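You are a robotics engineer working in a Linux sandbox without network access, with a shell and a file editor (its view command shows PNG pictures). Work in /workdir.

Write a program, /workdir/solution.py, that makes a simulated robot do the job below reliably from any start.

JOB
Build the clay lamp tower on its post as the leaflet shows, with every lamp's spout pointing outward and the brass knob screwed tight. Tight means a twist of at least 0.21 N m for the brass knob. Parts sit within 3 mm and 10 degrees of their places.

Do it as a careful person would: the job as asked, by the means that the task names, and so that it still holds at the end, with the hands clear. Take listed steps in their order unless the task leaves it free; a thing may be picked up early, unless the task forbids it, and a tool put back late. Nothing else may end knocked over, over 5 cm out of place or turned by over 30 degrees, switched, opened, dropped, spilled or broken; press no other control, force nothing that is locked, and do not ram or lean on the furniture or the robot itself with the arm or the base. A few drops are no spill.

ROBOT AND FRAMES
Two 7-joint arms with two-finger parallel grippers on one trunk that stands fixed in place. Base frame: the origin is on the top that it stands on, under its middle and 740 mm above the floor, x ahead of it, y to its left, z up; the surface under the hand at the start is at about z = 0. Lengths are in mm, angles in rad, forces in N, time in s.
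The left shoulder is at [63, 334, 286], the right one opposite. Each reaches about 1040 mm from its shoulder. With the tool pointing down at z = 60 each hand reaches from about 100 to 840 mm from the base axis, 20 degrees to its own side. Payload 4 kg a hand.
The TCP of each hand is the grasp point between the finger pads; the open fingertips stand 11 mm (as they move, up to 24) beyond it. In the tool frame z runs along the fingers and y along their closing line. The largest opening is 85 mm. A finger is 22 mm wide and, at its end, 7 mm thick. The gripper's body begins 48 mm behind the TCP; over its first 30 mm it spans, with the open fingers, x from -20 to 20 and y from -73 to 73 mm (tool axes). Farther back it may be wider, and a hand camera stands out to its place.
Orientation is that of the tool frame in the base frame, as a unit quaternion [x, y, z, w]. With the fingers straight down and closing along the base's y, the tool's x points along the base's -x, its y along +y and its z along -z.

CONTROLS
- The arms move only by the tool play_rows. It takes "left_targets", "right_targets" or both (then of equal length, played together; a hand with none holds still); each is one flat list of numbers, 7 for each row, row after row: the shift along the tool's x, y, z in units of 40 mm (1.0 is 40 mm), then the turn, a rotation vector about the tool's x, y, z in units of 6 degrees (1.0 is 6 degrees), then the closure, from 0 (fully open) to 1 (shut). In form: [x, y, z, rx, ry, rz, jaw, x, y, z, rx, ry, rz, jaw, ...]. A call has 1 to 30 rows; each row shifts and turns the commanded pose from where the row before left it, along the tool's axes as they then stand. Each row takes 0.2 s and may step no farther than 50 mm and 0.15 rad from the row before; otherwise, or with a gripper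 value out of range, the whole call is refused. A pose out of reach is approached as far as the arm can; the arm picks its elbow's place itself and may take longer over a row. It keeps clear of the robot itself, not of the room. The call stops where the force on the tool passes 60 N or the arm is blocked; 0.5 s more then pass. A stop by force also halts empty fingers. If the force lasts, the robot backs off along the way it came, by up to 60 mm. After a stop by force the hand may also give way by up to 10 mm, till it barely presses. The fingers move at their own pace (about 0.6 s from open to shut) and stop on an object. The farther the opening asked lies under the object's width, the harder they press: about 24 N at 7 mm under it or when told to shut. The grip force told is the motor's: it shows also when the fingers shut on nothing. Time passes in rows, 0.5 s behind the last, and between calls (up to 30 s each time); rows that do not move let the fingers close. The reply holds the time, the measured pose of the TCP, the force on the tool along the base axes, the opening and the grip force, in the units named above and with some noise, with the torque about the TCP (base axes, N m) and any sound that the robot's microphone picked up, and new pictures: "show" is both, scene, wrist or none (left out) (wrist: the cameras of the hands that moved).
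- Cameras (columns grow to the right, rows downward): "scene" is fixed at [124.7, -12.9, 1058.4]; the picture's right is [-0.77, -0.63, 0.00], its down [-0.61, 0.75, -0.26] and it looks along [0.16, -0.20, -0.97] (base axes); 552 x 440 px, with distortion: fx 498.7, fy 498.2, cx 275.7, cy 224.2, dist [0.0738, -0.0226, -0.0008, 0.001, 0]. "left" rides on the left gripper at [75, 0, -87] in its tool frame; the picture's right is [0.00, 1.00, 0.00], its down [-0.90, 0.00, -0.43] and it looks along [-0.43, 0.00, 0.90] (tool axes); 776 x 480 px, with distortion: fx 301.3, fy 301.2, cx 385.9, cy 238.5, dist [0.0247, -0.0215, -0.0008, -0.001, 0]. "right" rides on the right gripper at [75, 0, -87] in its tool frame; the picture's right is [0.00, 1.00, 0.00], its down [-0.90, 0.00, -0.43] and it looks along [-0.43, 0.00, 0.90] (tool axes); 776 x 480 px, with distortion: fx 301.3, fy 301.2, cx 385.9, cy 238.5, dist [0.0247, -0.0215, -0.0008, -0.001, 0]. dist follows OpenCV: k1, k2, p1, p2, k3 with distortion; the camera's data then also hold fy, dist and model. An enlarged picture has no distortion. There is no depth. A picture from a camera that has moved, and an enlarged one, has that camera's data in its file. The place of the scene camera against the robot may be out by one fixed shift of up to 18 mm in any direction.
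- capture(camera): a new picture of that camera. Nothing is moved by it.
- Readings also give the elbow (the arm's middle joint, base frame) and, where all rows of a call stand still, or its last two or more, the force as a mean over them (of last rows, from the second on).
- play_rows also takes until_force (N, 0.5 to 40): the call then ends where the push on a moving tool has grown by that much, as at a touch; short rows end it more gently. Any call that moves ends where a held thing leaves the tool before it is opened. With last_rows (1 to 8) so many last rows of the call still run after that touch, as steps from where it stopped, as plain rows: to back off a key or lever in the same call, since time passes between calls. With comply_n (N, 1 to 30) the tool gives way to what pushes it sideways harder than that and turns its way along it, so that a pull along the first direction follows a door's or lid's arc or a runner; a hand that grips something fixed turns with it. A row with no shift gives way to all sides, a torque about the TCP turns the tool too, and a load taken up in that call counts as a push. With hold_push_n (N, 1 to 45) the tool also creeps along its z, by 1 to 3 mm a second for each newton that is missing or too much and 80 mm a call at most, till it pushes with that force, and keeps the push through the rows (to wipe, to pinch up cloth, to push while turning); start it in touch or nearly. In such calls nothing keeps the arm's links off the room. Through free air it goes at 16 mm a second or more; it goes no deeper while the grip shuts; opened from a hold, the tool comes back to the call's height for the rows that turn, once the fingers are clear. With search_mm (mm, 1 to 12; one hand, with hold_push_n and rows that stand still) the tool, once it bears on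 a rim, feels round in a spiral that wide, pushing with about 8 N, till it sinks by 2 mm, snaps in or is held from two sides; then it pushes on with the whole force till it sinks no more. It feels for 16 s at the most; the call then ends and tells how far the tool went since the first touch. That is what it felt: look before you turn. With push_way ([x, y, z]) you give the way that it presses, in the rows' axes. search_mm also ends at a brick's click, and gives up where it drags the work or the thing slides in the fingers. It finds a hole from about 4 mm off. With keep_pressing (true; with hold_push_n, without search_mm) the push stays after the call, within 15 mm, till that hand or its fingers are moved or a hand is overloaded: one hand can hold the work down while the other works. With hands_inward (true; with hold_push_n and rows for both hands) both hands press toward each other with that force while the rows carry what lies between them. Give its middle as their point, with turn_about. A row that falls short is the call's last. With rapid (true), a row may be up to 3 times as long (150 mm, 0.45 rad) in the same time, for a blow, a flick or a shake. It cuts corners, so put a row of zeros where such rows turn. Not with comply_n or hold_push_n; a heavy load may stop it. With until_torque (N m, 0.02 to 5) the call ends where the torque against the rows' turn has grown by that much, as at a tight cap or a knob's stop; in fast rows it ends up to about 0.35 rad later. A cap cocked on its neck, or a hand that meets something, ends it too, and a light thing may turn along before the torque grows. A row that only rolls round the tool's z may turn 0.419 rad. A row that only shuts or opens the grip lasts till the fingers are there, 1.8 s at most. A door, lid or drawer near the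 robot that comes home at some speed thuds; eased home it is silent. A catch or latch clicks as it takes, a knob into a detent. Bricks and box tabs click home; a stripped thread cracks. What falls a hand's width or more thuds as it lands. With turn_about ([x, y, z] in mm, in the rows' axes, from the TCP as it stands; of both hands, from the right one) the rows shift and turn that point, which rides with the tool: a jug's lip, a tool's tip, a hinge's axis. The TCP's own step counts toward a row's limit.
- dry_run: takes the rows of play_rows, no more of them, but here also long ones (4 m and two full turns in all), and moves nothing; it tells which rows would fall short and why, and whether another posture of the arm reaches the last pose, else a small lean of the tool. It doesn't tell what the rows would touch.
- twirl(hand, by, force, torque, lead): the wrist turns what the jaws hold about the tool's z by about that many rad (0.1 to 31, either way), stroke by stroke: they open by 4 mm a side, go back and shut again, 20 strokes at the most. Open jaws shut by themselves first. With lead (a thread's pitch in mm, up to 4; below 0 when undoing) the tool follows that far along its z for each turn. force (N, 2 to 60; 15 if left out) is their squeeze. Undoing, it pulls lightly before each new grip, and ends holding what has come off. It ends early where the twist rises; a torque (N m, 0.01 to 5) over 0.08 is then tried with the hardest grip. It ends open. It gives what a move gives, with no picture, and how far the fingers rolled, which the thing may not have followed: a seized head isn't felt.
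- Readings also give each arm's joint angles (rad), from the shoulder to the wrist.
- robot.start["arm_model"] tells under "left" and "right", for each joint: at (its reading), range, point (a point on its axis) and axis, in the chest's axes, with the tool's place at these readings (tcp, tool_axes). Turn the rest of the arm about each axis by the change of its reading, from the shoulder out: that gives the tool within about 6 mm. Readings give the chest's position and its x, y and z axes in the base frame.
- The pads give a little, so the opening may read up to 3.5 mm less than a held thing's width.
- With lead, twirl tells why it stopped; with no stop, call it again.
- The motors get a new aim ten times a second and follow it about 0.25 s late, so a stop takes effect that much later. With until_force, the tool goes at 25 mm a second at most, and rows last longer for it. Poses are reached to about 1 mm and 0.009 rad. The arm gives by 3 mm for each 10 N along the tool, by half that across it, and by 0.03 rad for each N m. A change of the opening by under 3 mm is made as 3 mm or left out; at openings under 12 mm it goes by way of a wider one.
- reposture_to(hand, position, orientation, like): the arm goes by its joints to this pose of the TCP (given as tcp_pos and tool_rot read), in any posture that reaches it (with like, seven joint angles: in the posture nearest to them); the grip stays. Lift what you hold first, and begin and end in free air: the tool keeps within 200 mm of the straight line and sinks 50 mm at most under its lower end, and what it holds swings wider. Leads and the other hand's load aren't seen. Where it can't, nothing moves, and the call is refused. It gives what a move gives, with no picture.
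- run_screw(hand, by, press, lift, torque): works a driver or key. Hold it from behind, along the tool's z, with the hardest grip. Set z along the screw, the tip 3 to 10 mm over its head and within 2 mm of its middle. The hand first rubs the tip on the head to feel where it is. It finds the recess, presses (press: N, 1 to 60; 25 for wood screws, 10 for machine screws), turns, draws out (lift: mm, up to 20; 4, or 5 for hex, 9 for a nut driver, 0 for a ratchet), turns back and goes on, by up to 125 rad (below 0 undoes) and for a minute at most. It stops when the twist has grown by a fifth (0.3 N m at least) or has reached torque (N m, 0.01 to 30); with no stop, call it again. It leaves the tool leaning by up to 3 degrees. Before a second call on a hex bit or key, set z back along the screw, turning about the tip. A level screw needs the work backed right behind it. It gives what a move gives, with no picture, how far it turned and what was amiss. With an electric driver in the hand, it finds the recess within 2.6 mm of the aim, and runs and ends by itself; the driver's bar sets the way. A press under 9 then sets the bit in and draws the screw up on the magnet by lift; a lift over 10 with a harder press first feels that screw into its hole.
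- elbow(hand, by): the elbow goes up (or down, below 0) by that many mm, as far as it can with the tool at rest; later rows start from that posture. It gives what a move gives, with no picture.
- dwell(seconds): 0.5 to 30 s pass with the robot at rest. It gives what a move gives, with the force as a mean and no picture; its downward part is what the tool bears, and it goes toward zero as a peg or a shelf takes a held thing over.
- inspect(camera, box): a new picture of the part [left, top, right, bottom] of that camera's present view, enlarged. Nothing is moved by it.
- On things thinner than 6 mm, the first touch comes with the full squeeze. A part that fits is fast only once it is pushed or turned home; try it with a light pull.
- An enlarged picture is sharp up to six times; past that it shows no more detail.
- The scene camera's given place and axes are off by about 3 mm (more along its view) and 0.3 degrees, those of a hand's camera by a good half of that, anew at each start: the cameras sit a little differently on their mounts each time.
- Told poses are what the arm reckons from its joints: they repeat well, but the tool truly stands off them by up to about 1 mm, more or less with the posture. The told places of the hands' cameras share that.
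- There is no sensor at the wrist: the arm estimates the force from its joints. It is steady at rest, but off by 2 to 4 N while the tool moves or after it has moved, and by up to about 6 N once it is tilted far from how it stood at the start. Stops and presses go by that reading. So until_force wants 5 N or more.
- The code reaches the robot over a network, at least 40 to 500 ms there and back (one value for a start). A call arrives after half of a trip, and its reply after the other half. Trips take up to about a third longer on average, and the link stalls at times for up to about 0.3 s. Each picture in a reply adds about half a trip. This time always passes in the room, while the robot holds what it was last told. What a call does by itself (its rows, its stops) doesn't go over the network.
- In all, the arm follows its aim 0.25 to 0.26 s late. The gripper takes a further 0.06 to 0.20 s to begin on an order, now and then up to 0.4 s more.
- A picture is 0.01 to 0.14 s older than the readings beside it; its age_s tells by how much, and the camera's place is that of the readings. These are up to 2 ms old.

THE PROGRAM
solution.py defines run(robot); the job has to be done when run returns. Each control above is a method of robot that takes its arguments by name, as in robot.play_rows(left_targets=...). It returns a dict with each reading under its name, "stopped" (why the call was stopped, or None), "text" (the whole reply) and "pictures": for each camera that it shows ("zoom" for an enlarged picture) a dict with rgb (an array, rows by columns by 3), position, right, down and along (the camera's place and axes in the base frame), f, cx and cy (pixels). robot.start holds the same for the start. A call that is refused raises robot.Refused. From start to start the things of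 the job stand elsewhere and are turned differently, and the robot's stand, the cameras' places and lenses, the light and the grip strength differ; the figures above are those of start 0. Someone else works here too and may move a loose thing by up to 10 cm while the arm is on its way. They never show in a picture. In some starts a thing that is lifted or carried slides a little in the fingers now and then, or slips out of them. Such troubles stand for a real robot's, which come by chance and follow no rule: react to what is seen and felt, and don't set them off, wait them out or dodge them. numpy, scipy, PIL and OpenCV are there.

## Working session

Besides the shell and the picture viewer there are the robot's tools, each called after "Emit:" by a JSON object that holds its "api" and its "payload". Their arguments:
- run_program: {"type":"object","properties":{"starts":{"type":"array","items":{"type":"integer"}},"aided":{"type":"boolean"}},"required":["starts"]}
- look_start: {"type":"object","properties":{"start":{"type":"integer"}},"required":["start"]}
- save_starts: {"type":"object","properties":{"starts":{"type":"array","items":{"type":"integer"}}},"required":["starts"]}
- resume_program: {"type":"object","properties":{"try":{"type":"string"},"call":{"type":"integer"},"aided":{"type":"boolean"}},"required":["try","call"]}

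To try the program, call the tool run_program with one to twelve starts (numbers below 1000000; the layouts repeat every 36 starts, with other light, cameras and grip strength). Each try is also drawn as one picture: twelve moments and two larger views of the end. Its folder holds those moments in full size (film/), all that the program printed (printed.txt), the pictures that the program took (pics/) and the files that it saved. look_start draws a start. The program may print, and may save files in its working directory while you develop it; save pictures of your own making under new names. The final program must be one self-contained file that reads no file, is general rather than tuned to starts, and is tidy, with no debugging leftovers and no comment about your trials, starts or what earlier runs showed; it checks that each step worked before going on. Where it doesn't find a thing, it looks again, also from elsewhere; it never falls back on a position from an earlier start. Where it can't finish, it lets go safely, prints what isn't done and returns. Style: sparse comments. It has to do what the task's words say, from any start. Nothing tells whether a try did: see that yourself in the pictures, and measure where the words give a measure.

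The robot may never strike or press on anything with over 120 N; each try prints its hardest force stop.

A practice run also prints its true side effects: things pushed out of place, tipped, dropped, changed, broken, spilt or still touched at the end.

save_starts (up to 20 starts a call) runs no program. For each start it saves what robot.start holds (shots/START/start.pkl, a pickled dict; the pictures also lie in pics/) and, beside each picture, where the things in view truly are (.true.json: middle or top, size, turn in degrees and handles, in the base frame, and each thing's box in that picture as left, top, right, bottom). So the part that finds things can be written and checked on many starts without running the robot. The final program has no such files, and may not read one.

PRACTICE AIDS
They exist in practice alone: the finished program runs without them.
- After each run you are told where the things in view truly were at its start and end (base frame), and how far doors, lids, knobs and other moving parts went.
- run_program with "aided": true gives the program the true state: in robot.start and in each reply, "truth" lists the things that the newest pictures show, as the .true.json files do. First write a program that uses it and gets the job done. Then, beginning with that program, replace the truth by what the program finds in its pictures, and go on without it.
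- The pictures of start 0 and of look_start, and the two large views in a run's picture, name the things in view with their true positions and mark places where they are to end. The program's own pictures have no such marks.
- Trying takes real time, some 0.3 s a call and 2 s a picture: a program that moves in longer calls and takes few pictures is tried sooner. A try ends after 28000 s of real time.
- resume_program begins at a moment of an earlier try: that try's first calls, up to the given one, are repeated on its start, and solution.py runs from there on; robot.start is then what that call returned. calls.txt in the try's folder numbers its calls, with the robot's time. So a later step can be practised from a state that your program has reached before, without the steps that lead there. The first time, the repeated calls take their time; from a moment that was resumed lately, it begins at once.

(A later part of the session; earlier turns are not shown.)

Emit:
{"api": "run_program", "payload": {"starts": [217,222,223,226,229,303,234,274,241,246,249,251]}}

```text
start 217: the program ran to its end; ended at 1151 s after 734 calls; force stops 0; side effects: none; picture: runs/044_start217/film.png
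truly, at the start (base frame, mm): lamp tower foot middle [321.0, 10.0, 97.0], turned -159.0 degrees; short bead middle [482.0, 163.0, 26.0], turned -89.0 degrees; wide tier middle [423.0, 302.0, 28.0], turned -44.0 degrees; red oil lamp middle [283.0, 162.0, 25.0], turned -74.0 degrees; red oil lamp middle [276.0, 244.0, 25.0], turned -109.0 degrees; red oil lamp middle [245.0, 344.0, 25.0], turned 1.0 degrees; red oil lamp middle [373.0, 161.0, 25.0], turned -99.0 degrees; tall bead middle [516.0, -157.0, 35.0], turned 158.0 degrees; narrow tier middle [493.0, -292.0, 28.0], turned -22.0 degrees; yellow oil lamp middle [289.0, -141.0, 25.0], turned -75.0 degrees; yellow oil lamp middle [348.0, -223.0, 25.0], turned -140.0 degrees; yellow oil lamp middle [255.0, -315.0, 25.0], turned 107.0 degrees; yellow oil lamp middle [379.0, -134.0, 25.0], turned -100.0 degrees; brass knob middle [314.0, -397.0, 11.0], turned -56.0 degrees; wide tier board middle [379.0, 266.0, 6.0], turned -89.0 degrees; narrow tier board middle [388.0, -240.0, 6.0], turned -90.0 degrees
truly, at the end (base frame, mm): lamp tower foot middle [321.0, 10.0, 97.0], turned -159.0 degrees; short bead middle [322.0, 10.0, 54.0], turned -118.0 degrees; wide tier middle [322.0, 10.0, 84.0], turned -71.0 degrees; red oil lamp middle [348.0, -65.0, 81.0], turned 19.0 degrees; red oil lamp middle [296.0, 86.0, 81.0], turned -161.0 degrees; red oil lamp middle [246.0, -16.0, 81.0], turned -72.0 degrees; red oil lamp middle [398.0, 37.0, 81.0], turned 110.0 degrees; tall bead middle [322.0, 11.0, 123.0], turned -173.0 degrees; narrow tier middle [322.0, 10.0, 162.0], turned 20.0 degrees; yellow oil lamp middle [267.0, 37.0, 159.0], turned -116.0 degrees; yellow oil lamp middle [377.0, -15.0, 159.0], turned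 65.0 degrees; yellow oil lamp middle [348.0, 65.0, 159.0], turned 153.0 degrees; yellow oil lamp middle [295.0, -44.0, 159.0], turned -26.0 degrees; brass knob middle [321.0, 10.0, 199.0], turned 98.0 degrees; cloth middle [376.0, 602.0, 26.0], its own corners [[372.0, 603.0, 1.0], [332.0, 695.0, 10.0], [325.0, 553.0, 16.0], [320.0, 499.0, 1.0]], 20% lying open; narrow tier board middle [388.0, -240.0, 6.0], turned -90.0 degrees

start 222: the program ran to its end; ended at 1149 s after 772 calls; force stops 0; side effects: none; picture: runs/044_start222/film.png
truly, at the start (base frame, mm): lamp tower foot middle [366.0, -140.0, 97.0], turned -97.0 degrees; short bead middle [420.0, 17.0, 26.0], turned -89.0 degrees; wide tier middle [362.0, 156.0, 28.0], turned -44.0 degrees; red oil lamp middle [221.0, 18.0, 25.0], turned -74.0 degrees; red oil lamp middle [215.0, 100.0, 25.0], turned -109.0 degrees; red oil lamp middle [217.0, 179.0, 25.0], turned -59.0 degrees; red oil lamp middle [311.0, 16.0, 25.0], turned -99.0 degrees; tall bead middle [409.0, -306.0, 35.0], turned -47.0 degrees; narrow tier middle [441.0, -476.0, 28.0], turned 106.0 degrees; yellow oil lamp middle [228.0, -366.0, 25.0], turned 41.0 degrees; yellow oil lamp middle [321.0, -443.0, 25.0], turned 100.0 degrees; yellow oil lamp middle [185.0, -453.0, 13.0], turned -84.0 degrees; yellow oil lamp middle [333.0, -320.0, 25.0], turned -116.0 degrees; brass knob middle [273.0, -523.0, 27.0], turned -44.0 degrees; leaflet middle [613.0, -129.0, 133.0], turned -91.0 degrees; narrow tier board middle [343.0, -388.0, 6.0], turned -91.0 degrees
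truly, at the end (base frame, mm): lamp tower foot middle [366.0, -140.0, 97.0], turned -98.0 degrees; short bead middle [366.0, -140.0, 54.0], turned -90.0 degrees; wide tier middle [366.0, -141.0, 84.0], turned -98.0 degrees; red oil lamp middle [355.0, -220.0, 81.0], turned -8.0 degrees; red oil lamp middle [287.0, -129.0, 81.0], turned -98.0 degrees; red oil lamp middle [378.0, -61.0, 81.0], turned 172.0 degrees; red oil lamp middle [445.0, -152.0, 81.0], turned 82.0 degrees; tall bead middle [366.0, -139.0, 123.0], turned -18.0 degrees; narrow tier middle [366.0, -140.0, 162.0], turned 171.0 degrees; yellow oil lamp middle [401.0, -189.0, 159.0], turned 37.0 degrees; yellow oil lamp middle [330.0, -91.0, 159.0], turned -145.0 degrees; yellow oil lamp middle [415.0, -105.0, 159.0], turned 126.0 degrees; yellow oil lamp middle [316.0, -176.0, 159.0], turned -55.0 degrees; brass knob middle [366.0, -140.0, 199.0], turned 89.0 degrees; cloth middle [326.0, 452.0, 26.0], its own corners [[323.0, 453.0, 1.0], [283.0, 545.0, 10.0], [275.0, 402.0, 16.0], [271.0, 349.0, 1.0]], 20% lying open; leaflet middle [80.0, -894.0, 513.0], turned -180.0 degrees

start 223: the program ran to its end; ended at 1345 s after 734 calls; force stops 0; side effects: none; picture: runs/044_start223/film.png
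truly, at the start (base frame, mm): lamp tower foot middle [441.0, -185.0, 97.0], turned 10.0 degrees; short bead middle [488.0, -45.0, 26.0], turned -90.0 degrees; wide tier middle [433.0, 95.0, 28.0], turned -45.0 degrees; red oil lamp middle [251.0, -74.0, 25.0], turned 19.0 degrees; red oil lamp middle [238.0, 3.0, 19.0], turned 86.0 degrees; red oil lamp middle [247.0, 183.0, 25.0], turned -23.0 degrees; red oil lamp middle [379.0, -44.0, 25.0], turned -100.0 degrees; tall bead middle [485.0, -361.0, 35.0], turned -153.0 degrees; narrow tier middle [466.0, -496.0, 28.0], turned 165.0 degrees; yellow oil lamp middle [264.0, -340.0, 25.0], turned 154.0 degrees; yellow oil lamp middle [263.0, -426.0, 25.0], turned 172.0 degrees; yellow oil lamp middle [336.0, -444.0, 25.0], turned -46.0 degrees; yellow oil lamp middle [389.0, -352.0, 25.0], turned -105.0 degrees; brass knob middle [325.0, -552.0, 27.0], turned -48.0 degrees; narrow tier board middle [389.0, -458.0, 6.0], turned -95.0 degrees; wide tier board middle [388.0, 60.0, 6.0], turned -90.0 degrees
truly, at the end (base frame, mm): lamp tower foot middle [441.0, -185.0, 97.0], turned 10.0 degrees; short bead middle [442.0, -185.0, 54.0], turned -150.0 degrees; wide tier middle [441.0, -185.0, 84.0], turned -80.0 degrees; red oil lamp middle [363.0, -198.0, 81.0], turned -81.0 degrees; red oil lamp middle [455.0, -263.0, 81.0], turned 10.0 degrees; red oil lamp middle [427.0, -106.0, 81.0], turned -171.0 degrees; red oil lamp middle [520.0, -171.0, 81.0], turned 100.0 degrees; tall bead middle [442.0, -185.0, 123.0], turned -124.0 degrees; narrow tier middle [441.0, -185.0, 162.0], turned -168.0 degrees; yellow oil lamp middle [475.0, -133.0, 159.0], turned 147.0 degrees; yellow oil lamp middle [390.0, -151.0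, 159.0], turned -125.0 degrees; yellow oil lamp middle [493.0, -217.0, 159.0], turned 56.0 degrees; yellow oil lamp middle [408.0, -235.0, 159.0], turned -31.0 degrees; brass knob middle [441.0, -185.0, 199.0], turned -116.0 degrees; cloth middle [376.0, 402.0, 26.0], its own corners [[372.0, 403.0, 1.0], [333.0, 495.0, 10.0], [325.0, 353.0, 16.0], [320.0, 299.0, 1.0]], 20% lying open; narrow tier board middle [389.0, -458.0, 6.0], turned -95.0 degrees

start 226: the program ran to its end; ended at 977 s after 693 calls; force stops 0; side effects: none; picture: runs/044_start226/film.png
truly, at the start (base frame, mm): lamp tower foot middle [387.0, -175.0, 97.0], turned -91.0 degrees; short bead middle [507.0, -58.0, 26.0], turned 81.0 degrees; wide tier middle [462.0, 175.0, 28.0], turned -88.0 degrees; red oil lamp middle [290.0, -40.0, 25.0], turned -70.0 degrees; red oil lamp middle [277.0, 42.0, 25.0], turned -105.0 degrees; red oil lamp middle [274.0, 120.0, 25.0], turned -55.0 degrees; red oil lamp middle [379.0, -35.0, 25.0], turned -95.0 degrees; tall bead middle [488.0, -366.0, 35.0], turned 153.0 degrees; narrow tier middle [441.0, -472.0, 28.0], turned -90.0 degrees; yellow oil lamp middle [297.0, -338.0, 25.0], turned -75.0 degrees; yellow oil lamp middle [292.0, -416.0, 25.0], turned -110.0 degrees; yellow oil lamp middle [296.0, -501.0, 25.0], turned -60.0 degrees; yellow oil lamp middle [399.0, -310.0, 25.0], turned -77.0 degrees; brass knob middle [417.0, -609.0, 21.0], turned -63.0 degrees; narrow tier board middle [396.0, -437.0, 6.0], turned -90.0 degrees; leaflet middle [674.0, -245.0, 133.0], turned -93.0 degrees
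truly, at the end (base frame, mm): lamp tower foot middle [387.0, -175.0, 97.0], turned -91.0 degrees; short bead middle [387.0, -175.0, 54.0], turned 80.0 degrees; wide tier middle [388.0, -176.0, 84.0], turned -90.0 degrees; red oil lamp middle [387.0, -256.0, 81.0], turned 0.0 degrees; red oil lamp middle [388.0, -96.0, 81.0], turned -179.0 degrees; red oil lamp middle [308.0, -175.0, 81.0], turned -90.0 degrees; red oil lamp middle [467.0, -176.0, 81.0], turned 91.0 degrees; tall bead middle [387.0, -176.0, 123.0], turned -177.0 degrees; narrow tier middle [387.0, -175.0, 162.0], turned 2.0 degrees; yellow oil lamp middle [342.0, -135.0, 159.0], turned -134.0 degrees; yellow oil lamp middle [346.0, -221.0, 159.0], turned -44.0 degrees; yellow oil lamp middle [428.0, -131.0, 159.0], turned 137.0 degrees; yellow oil lamp middle [432.0, -216.0, 159.0], turned 46.0 degrees; brass knob middle [387.0, -175.0, 199.0], turned 10.0 degrees; cloth middle [376.0, 402.0, 26.0], its own corners [[373.0, 403.0, 1.0], [333.0, 495.0, 10.0], [325.0, 352.0, 16.0], [321.0, 299.0, 1.0]], 20% lying open; narrow tier board middle [396.0, -437.0, 6.0], turned -90.0 degrees

start 229: the program ran to its end; ended at 1184 s after 908 calls; force stops 0; side effects: none; picture: runs/044_start229/film.png
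truly, at the start (base frame, mm): lamp tower foot middle [464.0, -237.0, 97.0], turned 86.0 degrees; short bead middle [492.0, -90.0, 26.0], turned -87.0 degrees; wide tier middle [430.0, 47.0, 28.0], turned -42.0 degrees; red oil lamp middle [294.0, -96.0, 25.0], turned -72.0 degrees; red oil lamp middle [285.0, -14.0, 25.0], turned -107.0 degrees; red oil lamp middle [239.0, 156.0, 16.0], turned -72.0 degrees; red oil lamp middle [384.0, -94.0, 25.0], turned -97.0 degrees; tall bead middle [524.0, -371.0, 35.0], turned -177.0 degrees; narrow tier middle [481.0, -507.0, 28.0], turned -3.0 degrees; yellow oil lamp middle [261.0, -389.0, 25.0], turned 114.0 degrees; yellow oil lamp middle [317.0, -464.0, 25.0], turned 2.0 degrees; yellow oil lamp middle [326.0, -533.0, 25.0], turned 98.0 degrees; yellow oil lamp middle [360.0, -369.0, 25.0], turned 5.0 degrees; brass knob middle [321.0, -625.0, 27.0], turned -73.0 degrees; narrow tier board middle [388.0, -490.0, 6.0], turned -90.0 degrees; wide tier board middle [387.0, 10.0, 6.0], turned -87.0 degrees
truly, at the end (base frame, mm): lamp tower foot middle [465.0, -238.0, 97.0], turned 86.0 degrees; short bead middle [465.0, -239.0, 54.0], turned -116.0 degrees; wide tier middle [464.0, -238.0, 84.0], turned -97.0 degrees; red oil lamp middle [455.0, -318.0, 81.0], turned -6.0 degrees; red oil lamp middle [385.0, -229.0, 81.0], turned -96.0 degrees; red oil lamp middle [474.0, -159.0, 81.0], turned 174.0 degrees; red oil lamp middle [544.0, -248.0, 81.0], turned 85.0 degrees; tall bead middle [466.0, -238.0, 123.0], turned -179.0 degrees; narrow tier middle [465.0, -238.0, 162.0], turned -4.0 degrees; yellow oil lamp middle [511.0, -199.0, 159.0], turned 130.0 degrees; yellow oil lamp middle [425.0, -192.0, 159.0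], turned -139.0 degrees; yellow oil lamp middle [506.0, -285.0, 159.0], turned 40.0 degrees; yellow oil lamp middle [419.0, -279.0, 159.0], turned -49.0 degrees; brass knob middle [465.0, -238.0, 199.0], turned -96.0 degrees; cloth middle [376.0, 352.0, 26.0], its own corners [[372.0, 353.0, 1.0], [333.0, 445.0, 10.0], [325.0, 303.0, 16.0], [320.0, 249.0, 1.0]], 20% lying open; narrow tier board middle [388.0, -490.0, 6.0], turned -90.0 degrees
Trouble: the red lamp slipped from the fingers

start 303: the program ran to its end; ended at 1241 s after 823 calls; force stops 0; side effects: none; picture: runs/044_start303/film.png
truly, at the start (base frame, mm): lamp tower foot middle [247.0, 112.0, 97.0], turned -175.0 degrees; short bead middle [419.0, 160.0, 14.0], turned -31.0 degrees; wide tier middle [333.0, 395.0, 28.0], turned -45.0 degrees; red oil lamp middle [189.0, 259.0, 25.0], turned -75.0 degrees; red oil lamp middle [184.0, 341.0, 25.0], turned -110.0 degrees; red oil lamp middle [188.0, 420.0, 25.0], turned -60.0 degrees; red oil lamp middle [279.0, 256.0, 25.0], turned -100.0 degrees; tall bead middle [362.0, -7.0, 35.0], turned -85.0 degrees; narrow tier middle [385.0, -207.0, 28.0], turned -164.0 degrees; yellow oil lamp middle [170.0, -32.0, 25.0], turned -32.0 degrees; yellow oil lamp middle [184.0, -118.0, 25.0], turned -110.0 degrees; yellow oil lamp middle [153.0, -202.0, 25.0], turned -36.0 degrees; yellow oil lamp middle [282.0, -53.0, 25.0], turned 82.0 degrees; brass knob middle [154.0, -274.0, 27.0], turned -96.0 degrees; leaflet middle [576.0, 149.0, 133.0], turned -92.0 degrees; narrow tier board middle [288.0, -139.0, 6.0], turned -90.0 degrees
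truly, at the end (base frame, mm): lamp tower foot middle [247.0, 112.0, 97.0], turned -175.0 degrees; short bead middle [246.0, 112.0, 54.0], turned -2.0 degrees; wide tier middle [247.0, 112.0, 84.0], turned -84.0 degrees; red oil lamp middle [255.0, 32.0, 81.0], turned 5.0 degrees; red oil lamp middle [239.0, 191.0, 81.0], turned -175.0 degrees; red oil lamp middle [327.0, 120.0, 81.0], turned 95.0 degrees; red oil lamp middle [168.0, 104.0, 81.0], turned -84.0 degrees; tall bead middle [248.0, 111.0, 123.0], turned -55.0 degrees; narrow tier middle [247.0, 112.0, 162.0], turned -86.0 degrees; yellow oil lamp middle [208.0, 66.0, 159.0], turned -40.0 degrees; yellow oil lamp middle [293.0, 71.0, 159.0], turned 49.0 degrees; yellow oil lamp middle [201.0, 152.0, 159.0], turned -132.0 degrees; yellow oil lamp middle [288.0, 158.0, 159.0], turned 140.0 degrees; brass knob middle [247.0, 112.0, 199.0], turned 128.0 degrees; cloth middle [276.0, 702.0, 26.0], its own corners [[273.0, 703.0, 1.0], [233.0, 795.0, 10.0], [225.0, 652.0, 16.0], [221.0, 599.0, 1.0]], 20% lying open; wide tier board middle [288.0, 360.0, 6.0], turned -90.0 degrees

start 234: the program ran to its end; ended at 1021 s after 734 calls; force stops 0; side effects: none; picture: runs/044_start234/film.png
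truly, at the start (base frame, mm): lamp tower foot middle [398.0, -190.0, 97.0], turned -90.0 degrees; short bead middle [483.0, -36.0, 26.0], turned -94.0 degrees; wide tier middle [451.0, 143.0, 28.0], turned -90.0 degrees; red oil lamp middle [279.0, -33.0, 25.0], turned 79.0 degrees; red oil lamp middle [286.0, 65.0, 25.0], turned -114.0 degrees; red oil lamp middle [280.0, 160.0, 25.0], turned 44.0 degrees; red oil lamp middle [361.0, -54.0, 25.0], turned 97.0 degrees; tall bead middle [507.0, -356.0, 35.0], turned -179.0 degrees; narrow tier middle [430.0, -472.0, 28.0], turned -93.0 degrees; yellow oil lamp middle [280.0, -314.0, 25.0], turned 170.0 degrees; yellow oil lamp middle [252.0, -418.0, 25.0], turned -126.0 degrees; yellow oil lamp middle [249.0, -515.0, 25.0], turned -8.0 degrees; yellow oil lamp middle [400.0, -338.0, 25.0], turned -152.0 degrees; brass knob middle [373.0, -569.0, 27.0], turned 162.0 degrees; leaflet middle [677.0, -231.0, 133.0], turned -89.0 degrees; narrow tier board middle [388.0, -435.0, 6.0], turned -93.0 degrees
truly, at the end (base frame, mm): lamp tower foot middle [397.0, -190.0, 97.0], turned -90.0 degrees; short bead middle [397.0, -189.0, 54.0], turned -93.0 degrees; wide tier middle [397.0, -190.0, 84.0], turned -90.0 degrees; red oil lamp middle [476.0, -191.0, 81.0], turned 89.0 degrees; red oil lamp middle [397.0, -110.0, 81.0], turned 179.0 degrees; red oil lamp middle [397.0, -270.0, 81.0], turned 0.0 degrees; red oil lamp middle [317.0, -190.0, 81.0], turned -90.0 degrees; tall bead middle [397.0, -190.0, 123.0], turned -148.0 degrees; narrow tier middle [397.0, -190.0, 162.0], turned 1.0 degrees; yellow oil lamp middle [353.0, -148.0, 159.0], turned -134.0 degrees; yellow oil lamp middle [354.0, -234.0, 159.0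], turned -44.0 degrees; yellow oil lamp middle [440.0, -232.0, 159.0], turned 47.0 degrees; yellow oil lamp middle [439.0, -146.0, 159.0], turned 135.0 degrees; brass knob middle [397.0, -190.0, 199.0], turned 92.0 degrees; cloth middle [376.0, 402.0, 26.0], its own corners [[372.0, 403.0, 1.0], [333.0, 495.0, 10.0], [325.0, 353.0, 16.0], [320.0, 299.0, 1.0]], 20% lying open; narrow tier board middle [388.0, -435.0, 6.0], turned -93.0 degrees

start 274: the program ran to its end; ended at 1217 s after 809 calls; force stops 0; side effects: none; picture: runs/044_start274/film.png
truly, at the start (base frame, mm): lamp tower foot middle [398.0, 110.0, 97.0], turned -90.0 degrees; short bead middle [518.0, 205.0, 19.0], turned -129.0 degrees; wide tier middle [441.0, 462.0, 28.0], turned -90.0 degrees; red oil lamp middle [300.0, 252.0, 25.0], turned -169.0 degrees; red oil lamp middle [284.0, 341.0, 25.0], turned -110.0 degrees; red oil lamp middle [235.0, 473.0, 16.0], turned -172.0 degrees; red oil lamp middle [415.0, 265.0, 25.0], turned -140.0 degrees; tall bead middle [374.0, -196.0, 35.0], turned -26.0 degrees; narrow tier middle [500.0, -199.0, 28.0], turned -168.0 degrees; yellow oil lamp middle [255.0, -13.0, 25.0], turned 49.0 degrees; yellow oil lamp middle [284.0, -119.0, 25.0], turned -110.0 degrees; yellow oil lamp middle [470.0, -29.0, 25.0], turned -57.0 degrees; yellow oil lamp middle [379.0, -34.0, 25.0], turned -100.0 degrees; brass knob middle [388.0, -265.0, 27.0], turned 113.0 degrees; narrow tier board middle [388.0, -140.0, 6.0], turned -90.0 degrees; wide tier board middle [388.0, 360.0, 6.0], turned -90.0 degrees
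truly, at the end (base frame, mm): lamp tower foot middle [398.0, 110.0, 97.0], turned -90.0 degrees; short bead middle [398.0, 111.0, 54.0], turned 130.0 degrees; wide tier middle [398.0, 110.0, 84.0], turned -180.0 degrees; red oil lamp middle [397.0, 30.0, 81.0], turned 1.0 degrees; red oil lamp middle [397.0, 189.0, 81.0], turned 179.0 degrees; red oil lamp middle [478.0, 109.0, 81.0], turned 90.0 degrees; red oil lamp middle [317.0, 109.0, 81.0], turned -89.0 degrees; tall bead middle [397.0, 110.0, 123.0], turned 5.0 degrees; narrow tier middle [398.0, 110.0, 162.0], turned -92.0 degrees; yellow oil lamp middle [353.0, 68.0, 159.0], turned -48.0 degrees; yellow oil lamp middle [356.0, 154.0, 159.0], turned -135.0 degrees; yellow oil lamp middle [440.0, 66.0, 159.0], turned 44.0 degrees; yellow oil lamp middle [442.0, 152.0, 159.0], turned 134.0 degrees; brass knob middle [398.0, 110.0, 199.0], turned 162.0 degrees; cloth middle [376.0, 702.0, 26.0], its own corners [[372.0, 703.0, 1.0], [332.0, 795.0, 10.0], [325.0, 653.0, 16.0], [320.0, 599.0, 1.0]], 20% lying open; narrow tier board middle [388.0, -140.0, 6.0], turned -90.0 degrees

start 241: the program ran to its end; ended at 945 s after 701 calls; force stops 0; side effects: none; picture: runs/044_start241/film.png
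truly, at the start (base frame, mm): lamp tower foot middle [380.0, -251.0, 97.0], turned -94.0 degrees; short bead middle [439.0, -89.0, 26.0], turned -88.0 degrees; wide tier middle [378.0, 48.0, 28.0], turned -43.0 degrees; red oil lamp middle [240.0, -93.0, 25.0], turned -73.0 degrees; red oil lamp middle [186.0, -18.0, 20.0], turned 92.0 degrees; red oil lamp middle [192.0, 139.0, 25.0], turned 168.0 degrees; red oil lamp middle [330.0, -93.0, 25.0], turned -98.0 degrees; tall bead middle [468.0, -409.0, 35.0], turned -42.0 degrees; narrow tier middle [419.0, -579.0, 28.0], turned 12.0 degrees; yellow oil lamp middle [214.0, -353.0, 25.0], turned 167.0 degrees; yellow oil lamp middle [234.0, -469.0, 25.0], turned -110.0 degrees; yellow oil lamp middle [238.0, -554.0, 25.0], turned -60.0 degrees; yellow oil lamp middle [358.0, -387.0, 25.0], turned -46.0 degrees; brass knob middle [173.0, -629.0, 21.0], turned 180.0 degrees; leaflet middle [630.0, -242.0, 133.0], turned -89.0 degrees; narrow tier board middle [338.0, -490.0, 6.0], turned -90.0 degrees
truly, at the end (base frame, mm): lamp tower foot middle [380.0, -251.0, 97.0], turned -94.0 degrees; short bead middle [380.0, -252.0, 54.0], turned -88.0 degrees; wide tier middle [380.0, -252.0, 84.0], turned -93.0 degrees; red oil lamp middle [376.0, -331.0, 81.0], turned -3.0 degrees; red oil lamp middle [384.0, -172.0, 81.0], turned 176.0 degrees; red oil lamp middle [300.0, -247.0, 81.0], turned -94.0 degrees; red oil lamp middle [460.0, -256.0, 81.0], turned 87.0 degrees; tall bead middle [380.0, -251.0, 123.0], turned -12.0 degrees; narrow tier middle [380.0, -252.0, 162.0], turned 85.0 degrees; yellow oil lamp middle [427.0, -213.0, 159.0], turned 129.0 degrees; yellow oil lamp middle [333.0, -290.0, 159.0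], turned -50.0 degrees; yellow oil lamp middle [419.0, -298.0, 159.0], turned 38.0 degrees; yellow oil lamp middle [341.0, -204.0, 159.0], turned -141.0 degrees; brass knob middle [380.0, -251.0, 199.0], turned -165.0 degrees; cloth middle [326.0, 352.0, 26.0], its own corners [[322.0, 353.0, 1.0], [283.0, 445.0, 10.0], [275.0, 303.0, 16.0], [270.0, 249.0, 1.0]], 20% lying open; leaflet middle [80.0, -994.0, 513.0], turned -180.0 degrees

start 246: the program ran to its end; ended at 1166 s after 789 calls; force stops 0; side effects: none; picture: runs/044_start246/film.png
truly, at the start (base frame, mm): lamp tower foot middle [366.0, -136.0, 97.0], turned -97.0 degrees; short bead middle [488.0, 5.0, 26.0], turned -90.0 degrees; wide tier middle [433.0, 145.0, 28.0], turned -45.0 degrees; red oil lamp middle [289.0, 9.0, 25.0], turned -75.0 degrees; red oil lamp middle [284.0, 91.0, 25.0], turned -110.0 degrees; red oil lamp middle [288.0, 170.0, 25.0], turned -60.0 degrees; red oil lamp middle [379.0, 6.0, 25.0], turned -100.0 degrees; tall bead middle [501.0, -312.0, 35.0], turned 155.0 degrees; narrow tier middle [452.0, -469.0, 28.0], turned 9.0 degrees; yellow oil lamp middle [333.0, -276.0, 25.0], turned 151.0 degrees; yellow oil lamp middle [284.0, -369.0, 25.0], turned -110.0 degrees; yellow oil lamp middle [288.0, -454.0, 25.0], turned -60.0 degrees; yellow oil lamp middle [414.0, -287.0, 25.0], turned -173.0 degrees; brass knob middle [257.0, -593.0, 15.0], turned 66.0 degrees; leaflet middle [685.0, -158.0, 133.0], turned -90.0 degrees; narrow tier board middle [388.0, -390.0, 6.0], turned -90.0 degrees
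truly, at the end (base frame, mm): lamp tower foot middle [367.0, -136.0, 97.0], turned -97.0 degrees; short bead middle [367.0, -137.0, 54.0], turned -120.0 degrees; wide tier middle [367.0, -137.0, 84.0], turned -7.0 degrees; red oil lamp middle [288.0, -127.0, 81.0], turned -96.0 degrees; red oil lamp middle [376.0, -57.0, 81.0], turned 172.0 degrees; red oil lamp middle [357.0, -217.0, 81.0], turned -8.0 degrees; red oil lamp middle [446.0, -146.0, 81.0], turned 84.0 degrees; tall bead middle [367.0, -137.0, 123.0], turned -175.0 degrees; narrow tier middle [366.0, -136.0, 162.0], turned 83.0 degrees; yellow oil lamp middle [318.0, -173.0, 159.0], turned -51.0 degrees; yellow oil lamp middle [328.0, -87.0, 159.0], turned -142.0 degrees; yellow oil lamp middle [414.0, -98.0, 159.0], turned 127.0 degrees; yellow oil lamp middle [404.0, -183.0, 159.0], turned 38.0 degrees; brass knob middle [367.0, -136.0, 199.0], turned -66.0 degrees; cloth middle [376.0, 452.0, 26.0], its own corners [[373.0, 453.0, 1.0], [333.0, 545.0, 10.0], [325.0, 402.0, 16.0], [321.0, 349.0, 1.0]], 20% lying open; narrow tier board middle [388.0, -390.0, 6.0], turned -90.0 degrees
Trouble: the red lamp has been moved

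start 249: the program ran to its end; ended at 1223 s after 835 calls; force stops 0; side effects: none; picture: runs/044_start249/film.png
truly, at the start (base frame, mm): lamp tower foot middle [395.0, -202.0, 97.0], turned -176.0 degrees; short bead middle [464.0, -44.0, 26.0], turned -91.0 degrees; wide tier middle [427.0, 114.0, 28.0], turned 178.0 degrees; red oil lamp middle [265.0, -36.0, 25.0], turned -76.0 degrees; red oil lamp middle [269.0, 218.0, 15.0], turned -138.0 degrees; red oil lamp middle [266.0, 125.0, 25.0], turned -61.0 degrees; red oil lamp middle [355.0, -41.0, 25.0], turned -101.0 degrees; tall bead middle [512.0, -412.0, 35.0], turned -13.0 degrees; narrow tier middle [467.0, -526.0, 28.0], turned 106.0 degrees; yellow oil lamp middle [289.0, -341.0, 25.0], turned -75.0 degrees; yellow oil lamp middle [284.0, -419.0, 25.0], turned -110.0 degrees; yellow oil lamp middle [233.0, -489.0, 13.0], turned -86.0 degrees; yellow oil lamp middle [419.0, -363.0, 25.0], turned 70.0 degrees; brass knob middle [301.0, -605.0, 21.0], turned -78.0 degrees; leaflet middle [652.0, -113.0, 133.0], turned -91.0 degrees; narrow tier board middle [388.0, -440.0, 6.0], turned -90.0 degrees
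truly, at the end (base frame, mm): lamp tower foot middle [395.0, -203.0, 97.0], turned -177.0 degrees; short bead middle [395.0, -202.0, 54.0], turned -62.0 degrees; wide tier middle [395.0, -203.0, 84.0], turned -178.0 degrees; red oil lamp middle [315.0, -206.0, 81.0], turned -88.0 degrees; red oil lamp middle [392.0, -124.0, 81.0], turned -178.0 degrees; red oil lamp middle [474.0, -201.0, 81.0], turned 91.0 degrees; red oil lamp middle [398.0, -283.0, 81.0], turned 3.0 degrees; tall bead middle [394.0, -204.0, 123.0], turned 17.0 degrees; narrow tier middle [395.0, -203.0, 162.0], turned -177.0 degrees; yellow oil lamp middle [353.0, -249.0, 159.0], turned -41.0 degrees; yellow oil lamp middle [349.0, -162.0, 159.0], turned -132.0 degrees; yellow oil lamp middle [439.0, -244.0, 159.0], turned 49.0 degrees; yellow oil lamp middle [435.0, -158.0, 159.0], turned 138.0 degrees; brass knob middle [395.0, -203.0, 199.0], turned 15.0 degrees; cloth middle [376.0, 402.0, 26.0], its own corners [[372.0, 403.0, 1.0], [333.0, 495.0, 10.0], [325.0, 353.0, 16.0], [320.0, 299.0, 1.0]], 20% lying open; narrow tier board middle [388.0, -440.0, 6.0], turned -90.0 degrees
Trouble: the yellow lamp has been moved

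start 251: the program ran to its end; ended at 1032 s after 777 calls; force stops 0; side effects: none; picture: runs/044_start251/film.png
truly, at the start (base frame, mm): lamp tower foot middle [405.0, 12.0, 97.0], turned -90.0 degrees; short bead middle [552.0, 97.0, 20.0], turned 48.0 degrees; wide tier middle [433.0, 295.0, 28.0], turned -45.0 degrees; red oil lamp middle [289.0, 159.0, 25.0], turned -75.0 degrees; red oil lamp middle [241.0, 415.0, 13.0], turned -164.0 degrees; red oil lamp middle [288.0, 320.0, 25.0], turned -60.0 degrees; red oil lamp middle [379.0, 156.0, 25.0], turned -100.0 degrees; tall bead middle [493.0, -106.0, 35.0], turned 102.0 degrees; narrow tier middle [473.0, -307.0, 28.0], turned -160.0 degrees; yellow oil lamp middle [250.0, -100.0, 25.0], turned -140.0 degrees; yellow oil lamp middle [340.0, -271.0, 25.0], turned 65.0 degrees; yellow oil lamp middle [236.0, -315.0, 16.0], turned -51.0 degrees; yellow oil lamp middle [346.0, -132.0, 25.0], turned -177.0 degrees; brass knob middle [343.0, -355.0, 33.0], turned 90.0 degrees; narrow tier board middle [388.0, -240.0, 6.0], turned -90.0 degrees; wide tier board middle [388.0, 260.0, 6.0], turned -90.0 degrees
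truly, at the end (base frame, mm): lamp tower foot middle [405.0, 12.0, 97.0], turned -90.0 degrees; short bead middle [404.0, 11.0, 54.0], turned 111.0 degrees; wide tier middle [404.0, 11.0, 84.0], turned -90.0 degrees; red oil lamp middle [325.0, 12.0, 81.0], turned -91.0 degrees; red oil lamp middle [405.0, 90.0, 81.0], turned -180.0 degrees; red oil lamp middle [404.0, -69.0, 81.0], turned 0.0 degrees; red oil lamp middle [484.0, 11.0, 81.0], turned 90.0 degrees; tall bead middle [404.0, 11.0, 123.0], turned 102.0 degrees; narrow tier middle [404.0, 11.0, 162.0], turned -90.0 degrees; yellow oil lamp middle [362.0, 54.0, 159.0], turned -135.0 degrees; yellow oil lamp middle [362.0, -32.0, 159.0], turned -47.0 degrees; yellow oil lamp middle [447.0, -32.0, 159.0], turned 44.0 degrees; yellow oil lamp middle [448.0, 53.0, 159.0], turned 135.0 degrees; brass knob middle [405.0, 12.0, 199.0], turned 106.0 degrees; cloth middle [376.0, 602.0, 26.0], its own corners [[373.0, 603.0, 1.0], [333.0, 695.0, 10.0], [325.0, 552.0, 16.0], [321.0, 499.0, 1.0]], 20% lying open; narrow tier board middle [388.0, -240.0, 6.0], turned -90.0 degrees
```

```bash
cd /workdir && cmp solution.py runs/044_start251/solution.py && echo "same file as ran" && python3 - <<'E'
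import numpy as np
D={
217:((321,10),[(322,10)]*2+[(322,11),(322,10)],[(348,-65,19),(296,86,-161),(246,-16,-72),(398,37,110),(267,37,-116),(377,-15,65),(348,65,153),(295,-44,-26)]),
222:((366,-140),[(366,-140),(366,-141),(366,-139),(366,-140)],[(355,-220,-8),(287,-129,-98),(378,-61,172),(445,-152,82),(401,-189,37),(330,-91,-145),(415,-105,126),(316,-176,-55)]),
223:((441,-185),[(442,-185),(441,-185),(442,-185),(441,-185)],[(363,-198,-81),(455,-263,10),(427,-106,-171),(520,-171,100),(475,-133,147),(390,-151,-125),(493,-217,56),(408,-235,-31)]),
226:((387,-175),[(387,-175),(388,-176),(387,-176),(387,-175)],[(387,-256,0),(388,-96,-179),(308,-175,-90),(467,-176,91),(342,-135,-134),(346,-221,-44),(428,-131,137),(432,-216,46)]),
229:((465,-238),[(465,-239),(464,-238),(466,-238),(465,-238)],[(455,-318,-6),(385,-229,-96),(474,-159,174),(544,-248,85),(511,-199,130),(425,-192,-139),(506,-285,40),(419,-279,-49)]),
303:((247,112),[(246,112),(247,112),(248,111),(247,112)],[(255,32,5),(239,191,-175),(327,120,95),(168,104,-84),(208,66,-40),(293,71,49),(201,152,-132),(288,158,140)]),
234:((397,-190),[(397,-189)]+[(397,-190)]*3,[(476,-191,89),(397,-110,179),(397,-270,0),(317,-190,-90),(353,-148,-134),(354,-234,-44),(440,-232,47),(439,-146,135)]),
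274:((398,110),[(398,111),(398,110),(397,110),(398,110)],[(397,30,1),(397,189,179),(478,109,90),(317,109,-89),(353,68,-48),(356,154,-135),(440,66,44),(442,152,134)]),
241:((380,-251),[(380,-252),(380,-252),(380,-251),(380,-252)],[(376,-331,-3),(384,-172,176),(300,-247,-94),(460,-256,87),(427,-213,129),(333,-290,-50),(419,-298,38),(341,-204,-141)]),
246:((367,-136),[(367,-137)]*3+[(366,-136)],[(288,-127,-96),(376,-57,172),(357,-217,-8),(446,-146,84),(318,-173,-51),(328,-87,-142),(414,-98,127),(404,-183,38)]),
249:((395,-203),[(395,-202),(395,-203),(394,-204),(395,-203)],[(315,-206,-88),(392,-124,-178),(474,-201,91),(398,-283,3),(353,-249,-41),(349,-162,-132),(439,-244,49),(435,-158,138)]),
251:((405,12),[(404,11)]*4,[(325,12,-91),(405,90,-180),(404,-69,0),(484,11,90),(362,54,-135),(362,-32,-47),(447,-32,44),(448,53,135)])}
for s,(c,st,L) in D.items():
    L=np.array(L,float); v=L[:,:2]-c
    print(s,'stack off %.1f'%np.linalg.norm(np.array(st)-c,axis=1).max(),'lamp radius off %.1f'%np.abs(np.linalg.norm(v,axis=1)-np.repeat([80,61],4)).max(),'spout off %.1f deg'%np.abs((L[:,2]-90-np.degrees(np.arctan2(v[:,1],v[:,0]))+180)%360-180).max())
E
```

```text
same file as ran
217 stack off 1.4 lamp radius off 1.6 spout off 1.1 deg
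222 stack off 1.0 lamp radius off 0.8 spout off 1.5 deg
223 stack off 1.0 lamp radius off 1.1 spout off 2.4 deg
226 stack off 1.4 lamp radius off 1.0 spout off 2.4 deg
229 stack off 1.0 lamp radius off 1.4 spout off 2.2 deg
303 stack off 1.4 lamp radius off 0.7 spout off 1.7 deg
234 stack off 1.0 lamp radius off 1.0 spout off 1.3 deg
274 stack off 1.0 lamp radius off 1.0 spout off 1.7 deg
241 stack off 1.0 lamp radius off 0.9 spout off 1.7 deg
246 stack off 1.0 lamp radius off 1.6 spout off 2.0 deg
249 stack off 1.4 lamp radius off 1.3 spout off 2.0 deg
251 stack off 1.4 lamp radius off 2.0 spout off 2.7 deg
```

View /workdir/runs/044_start303/film.png

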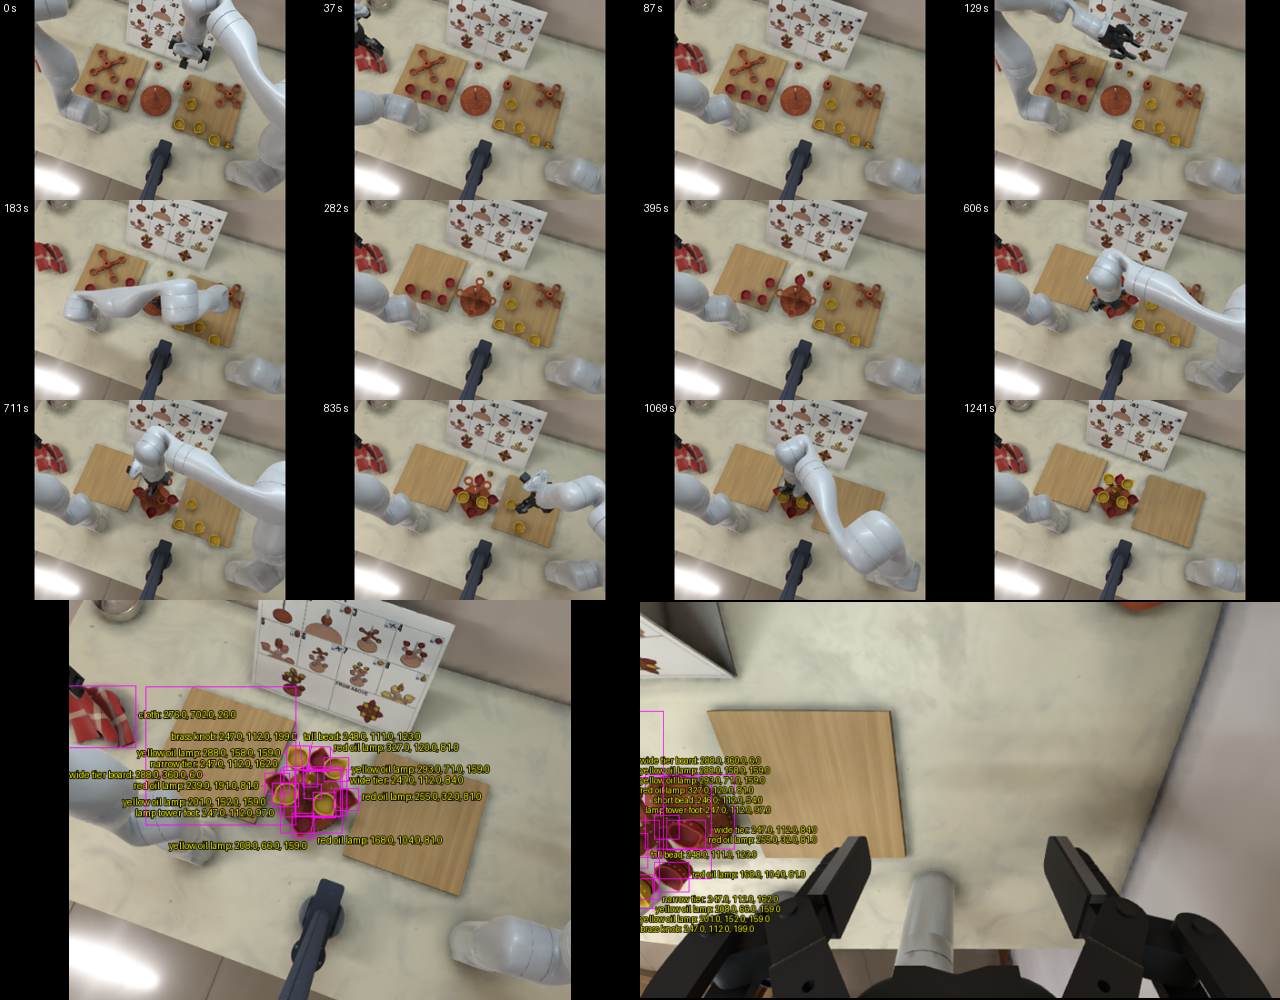

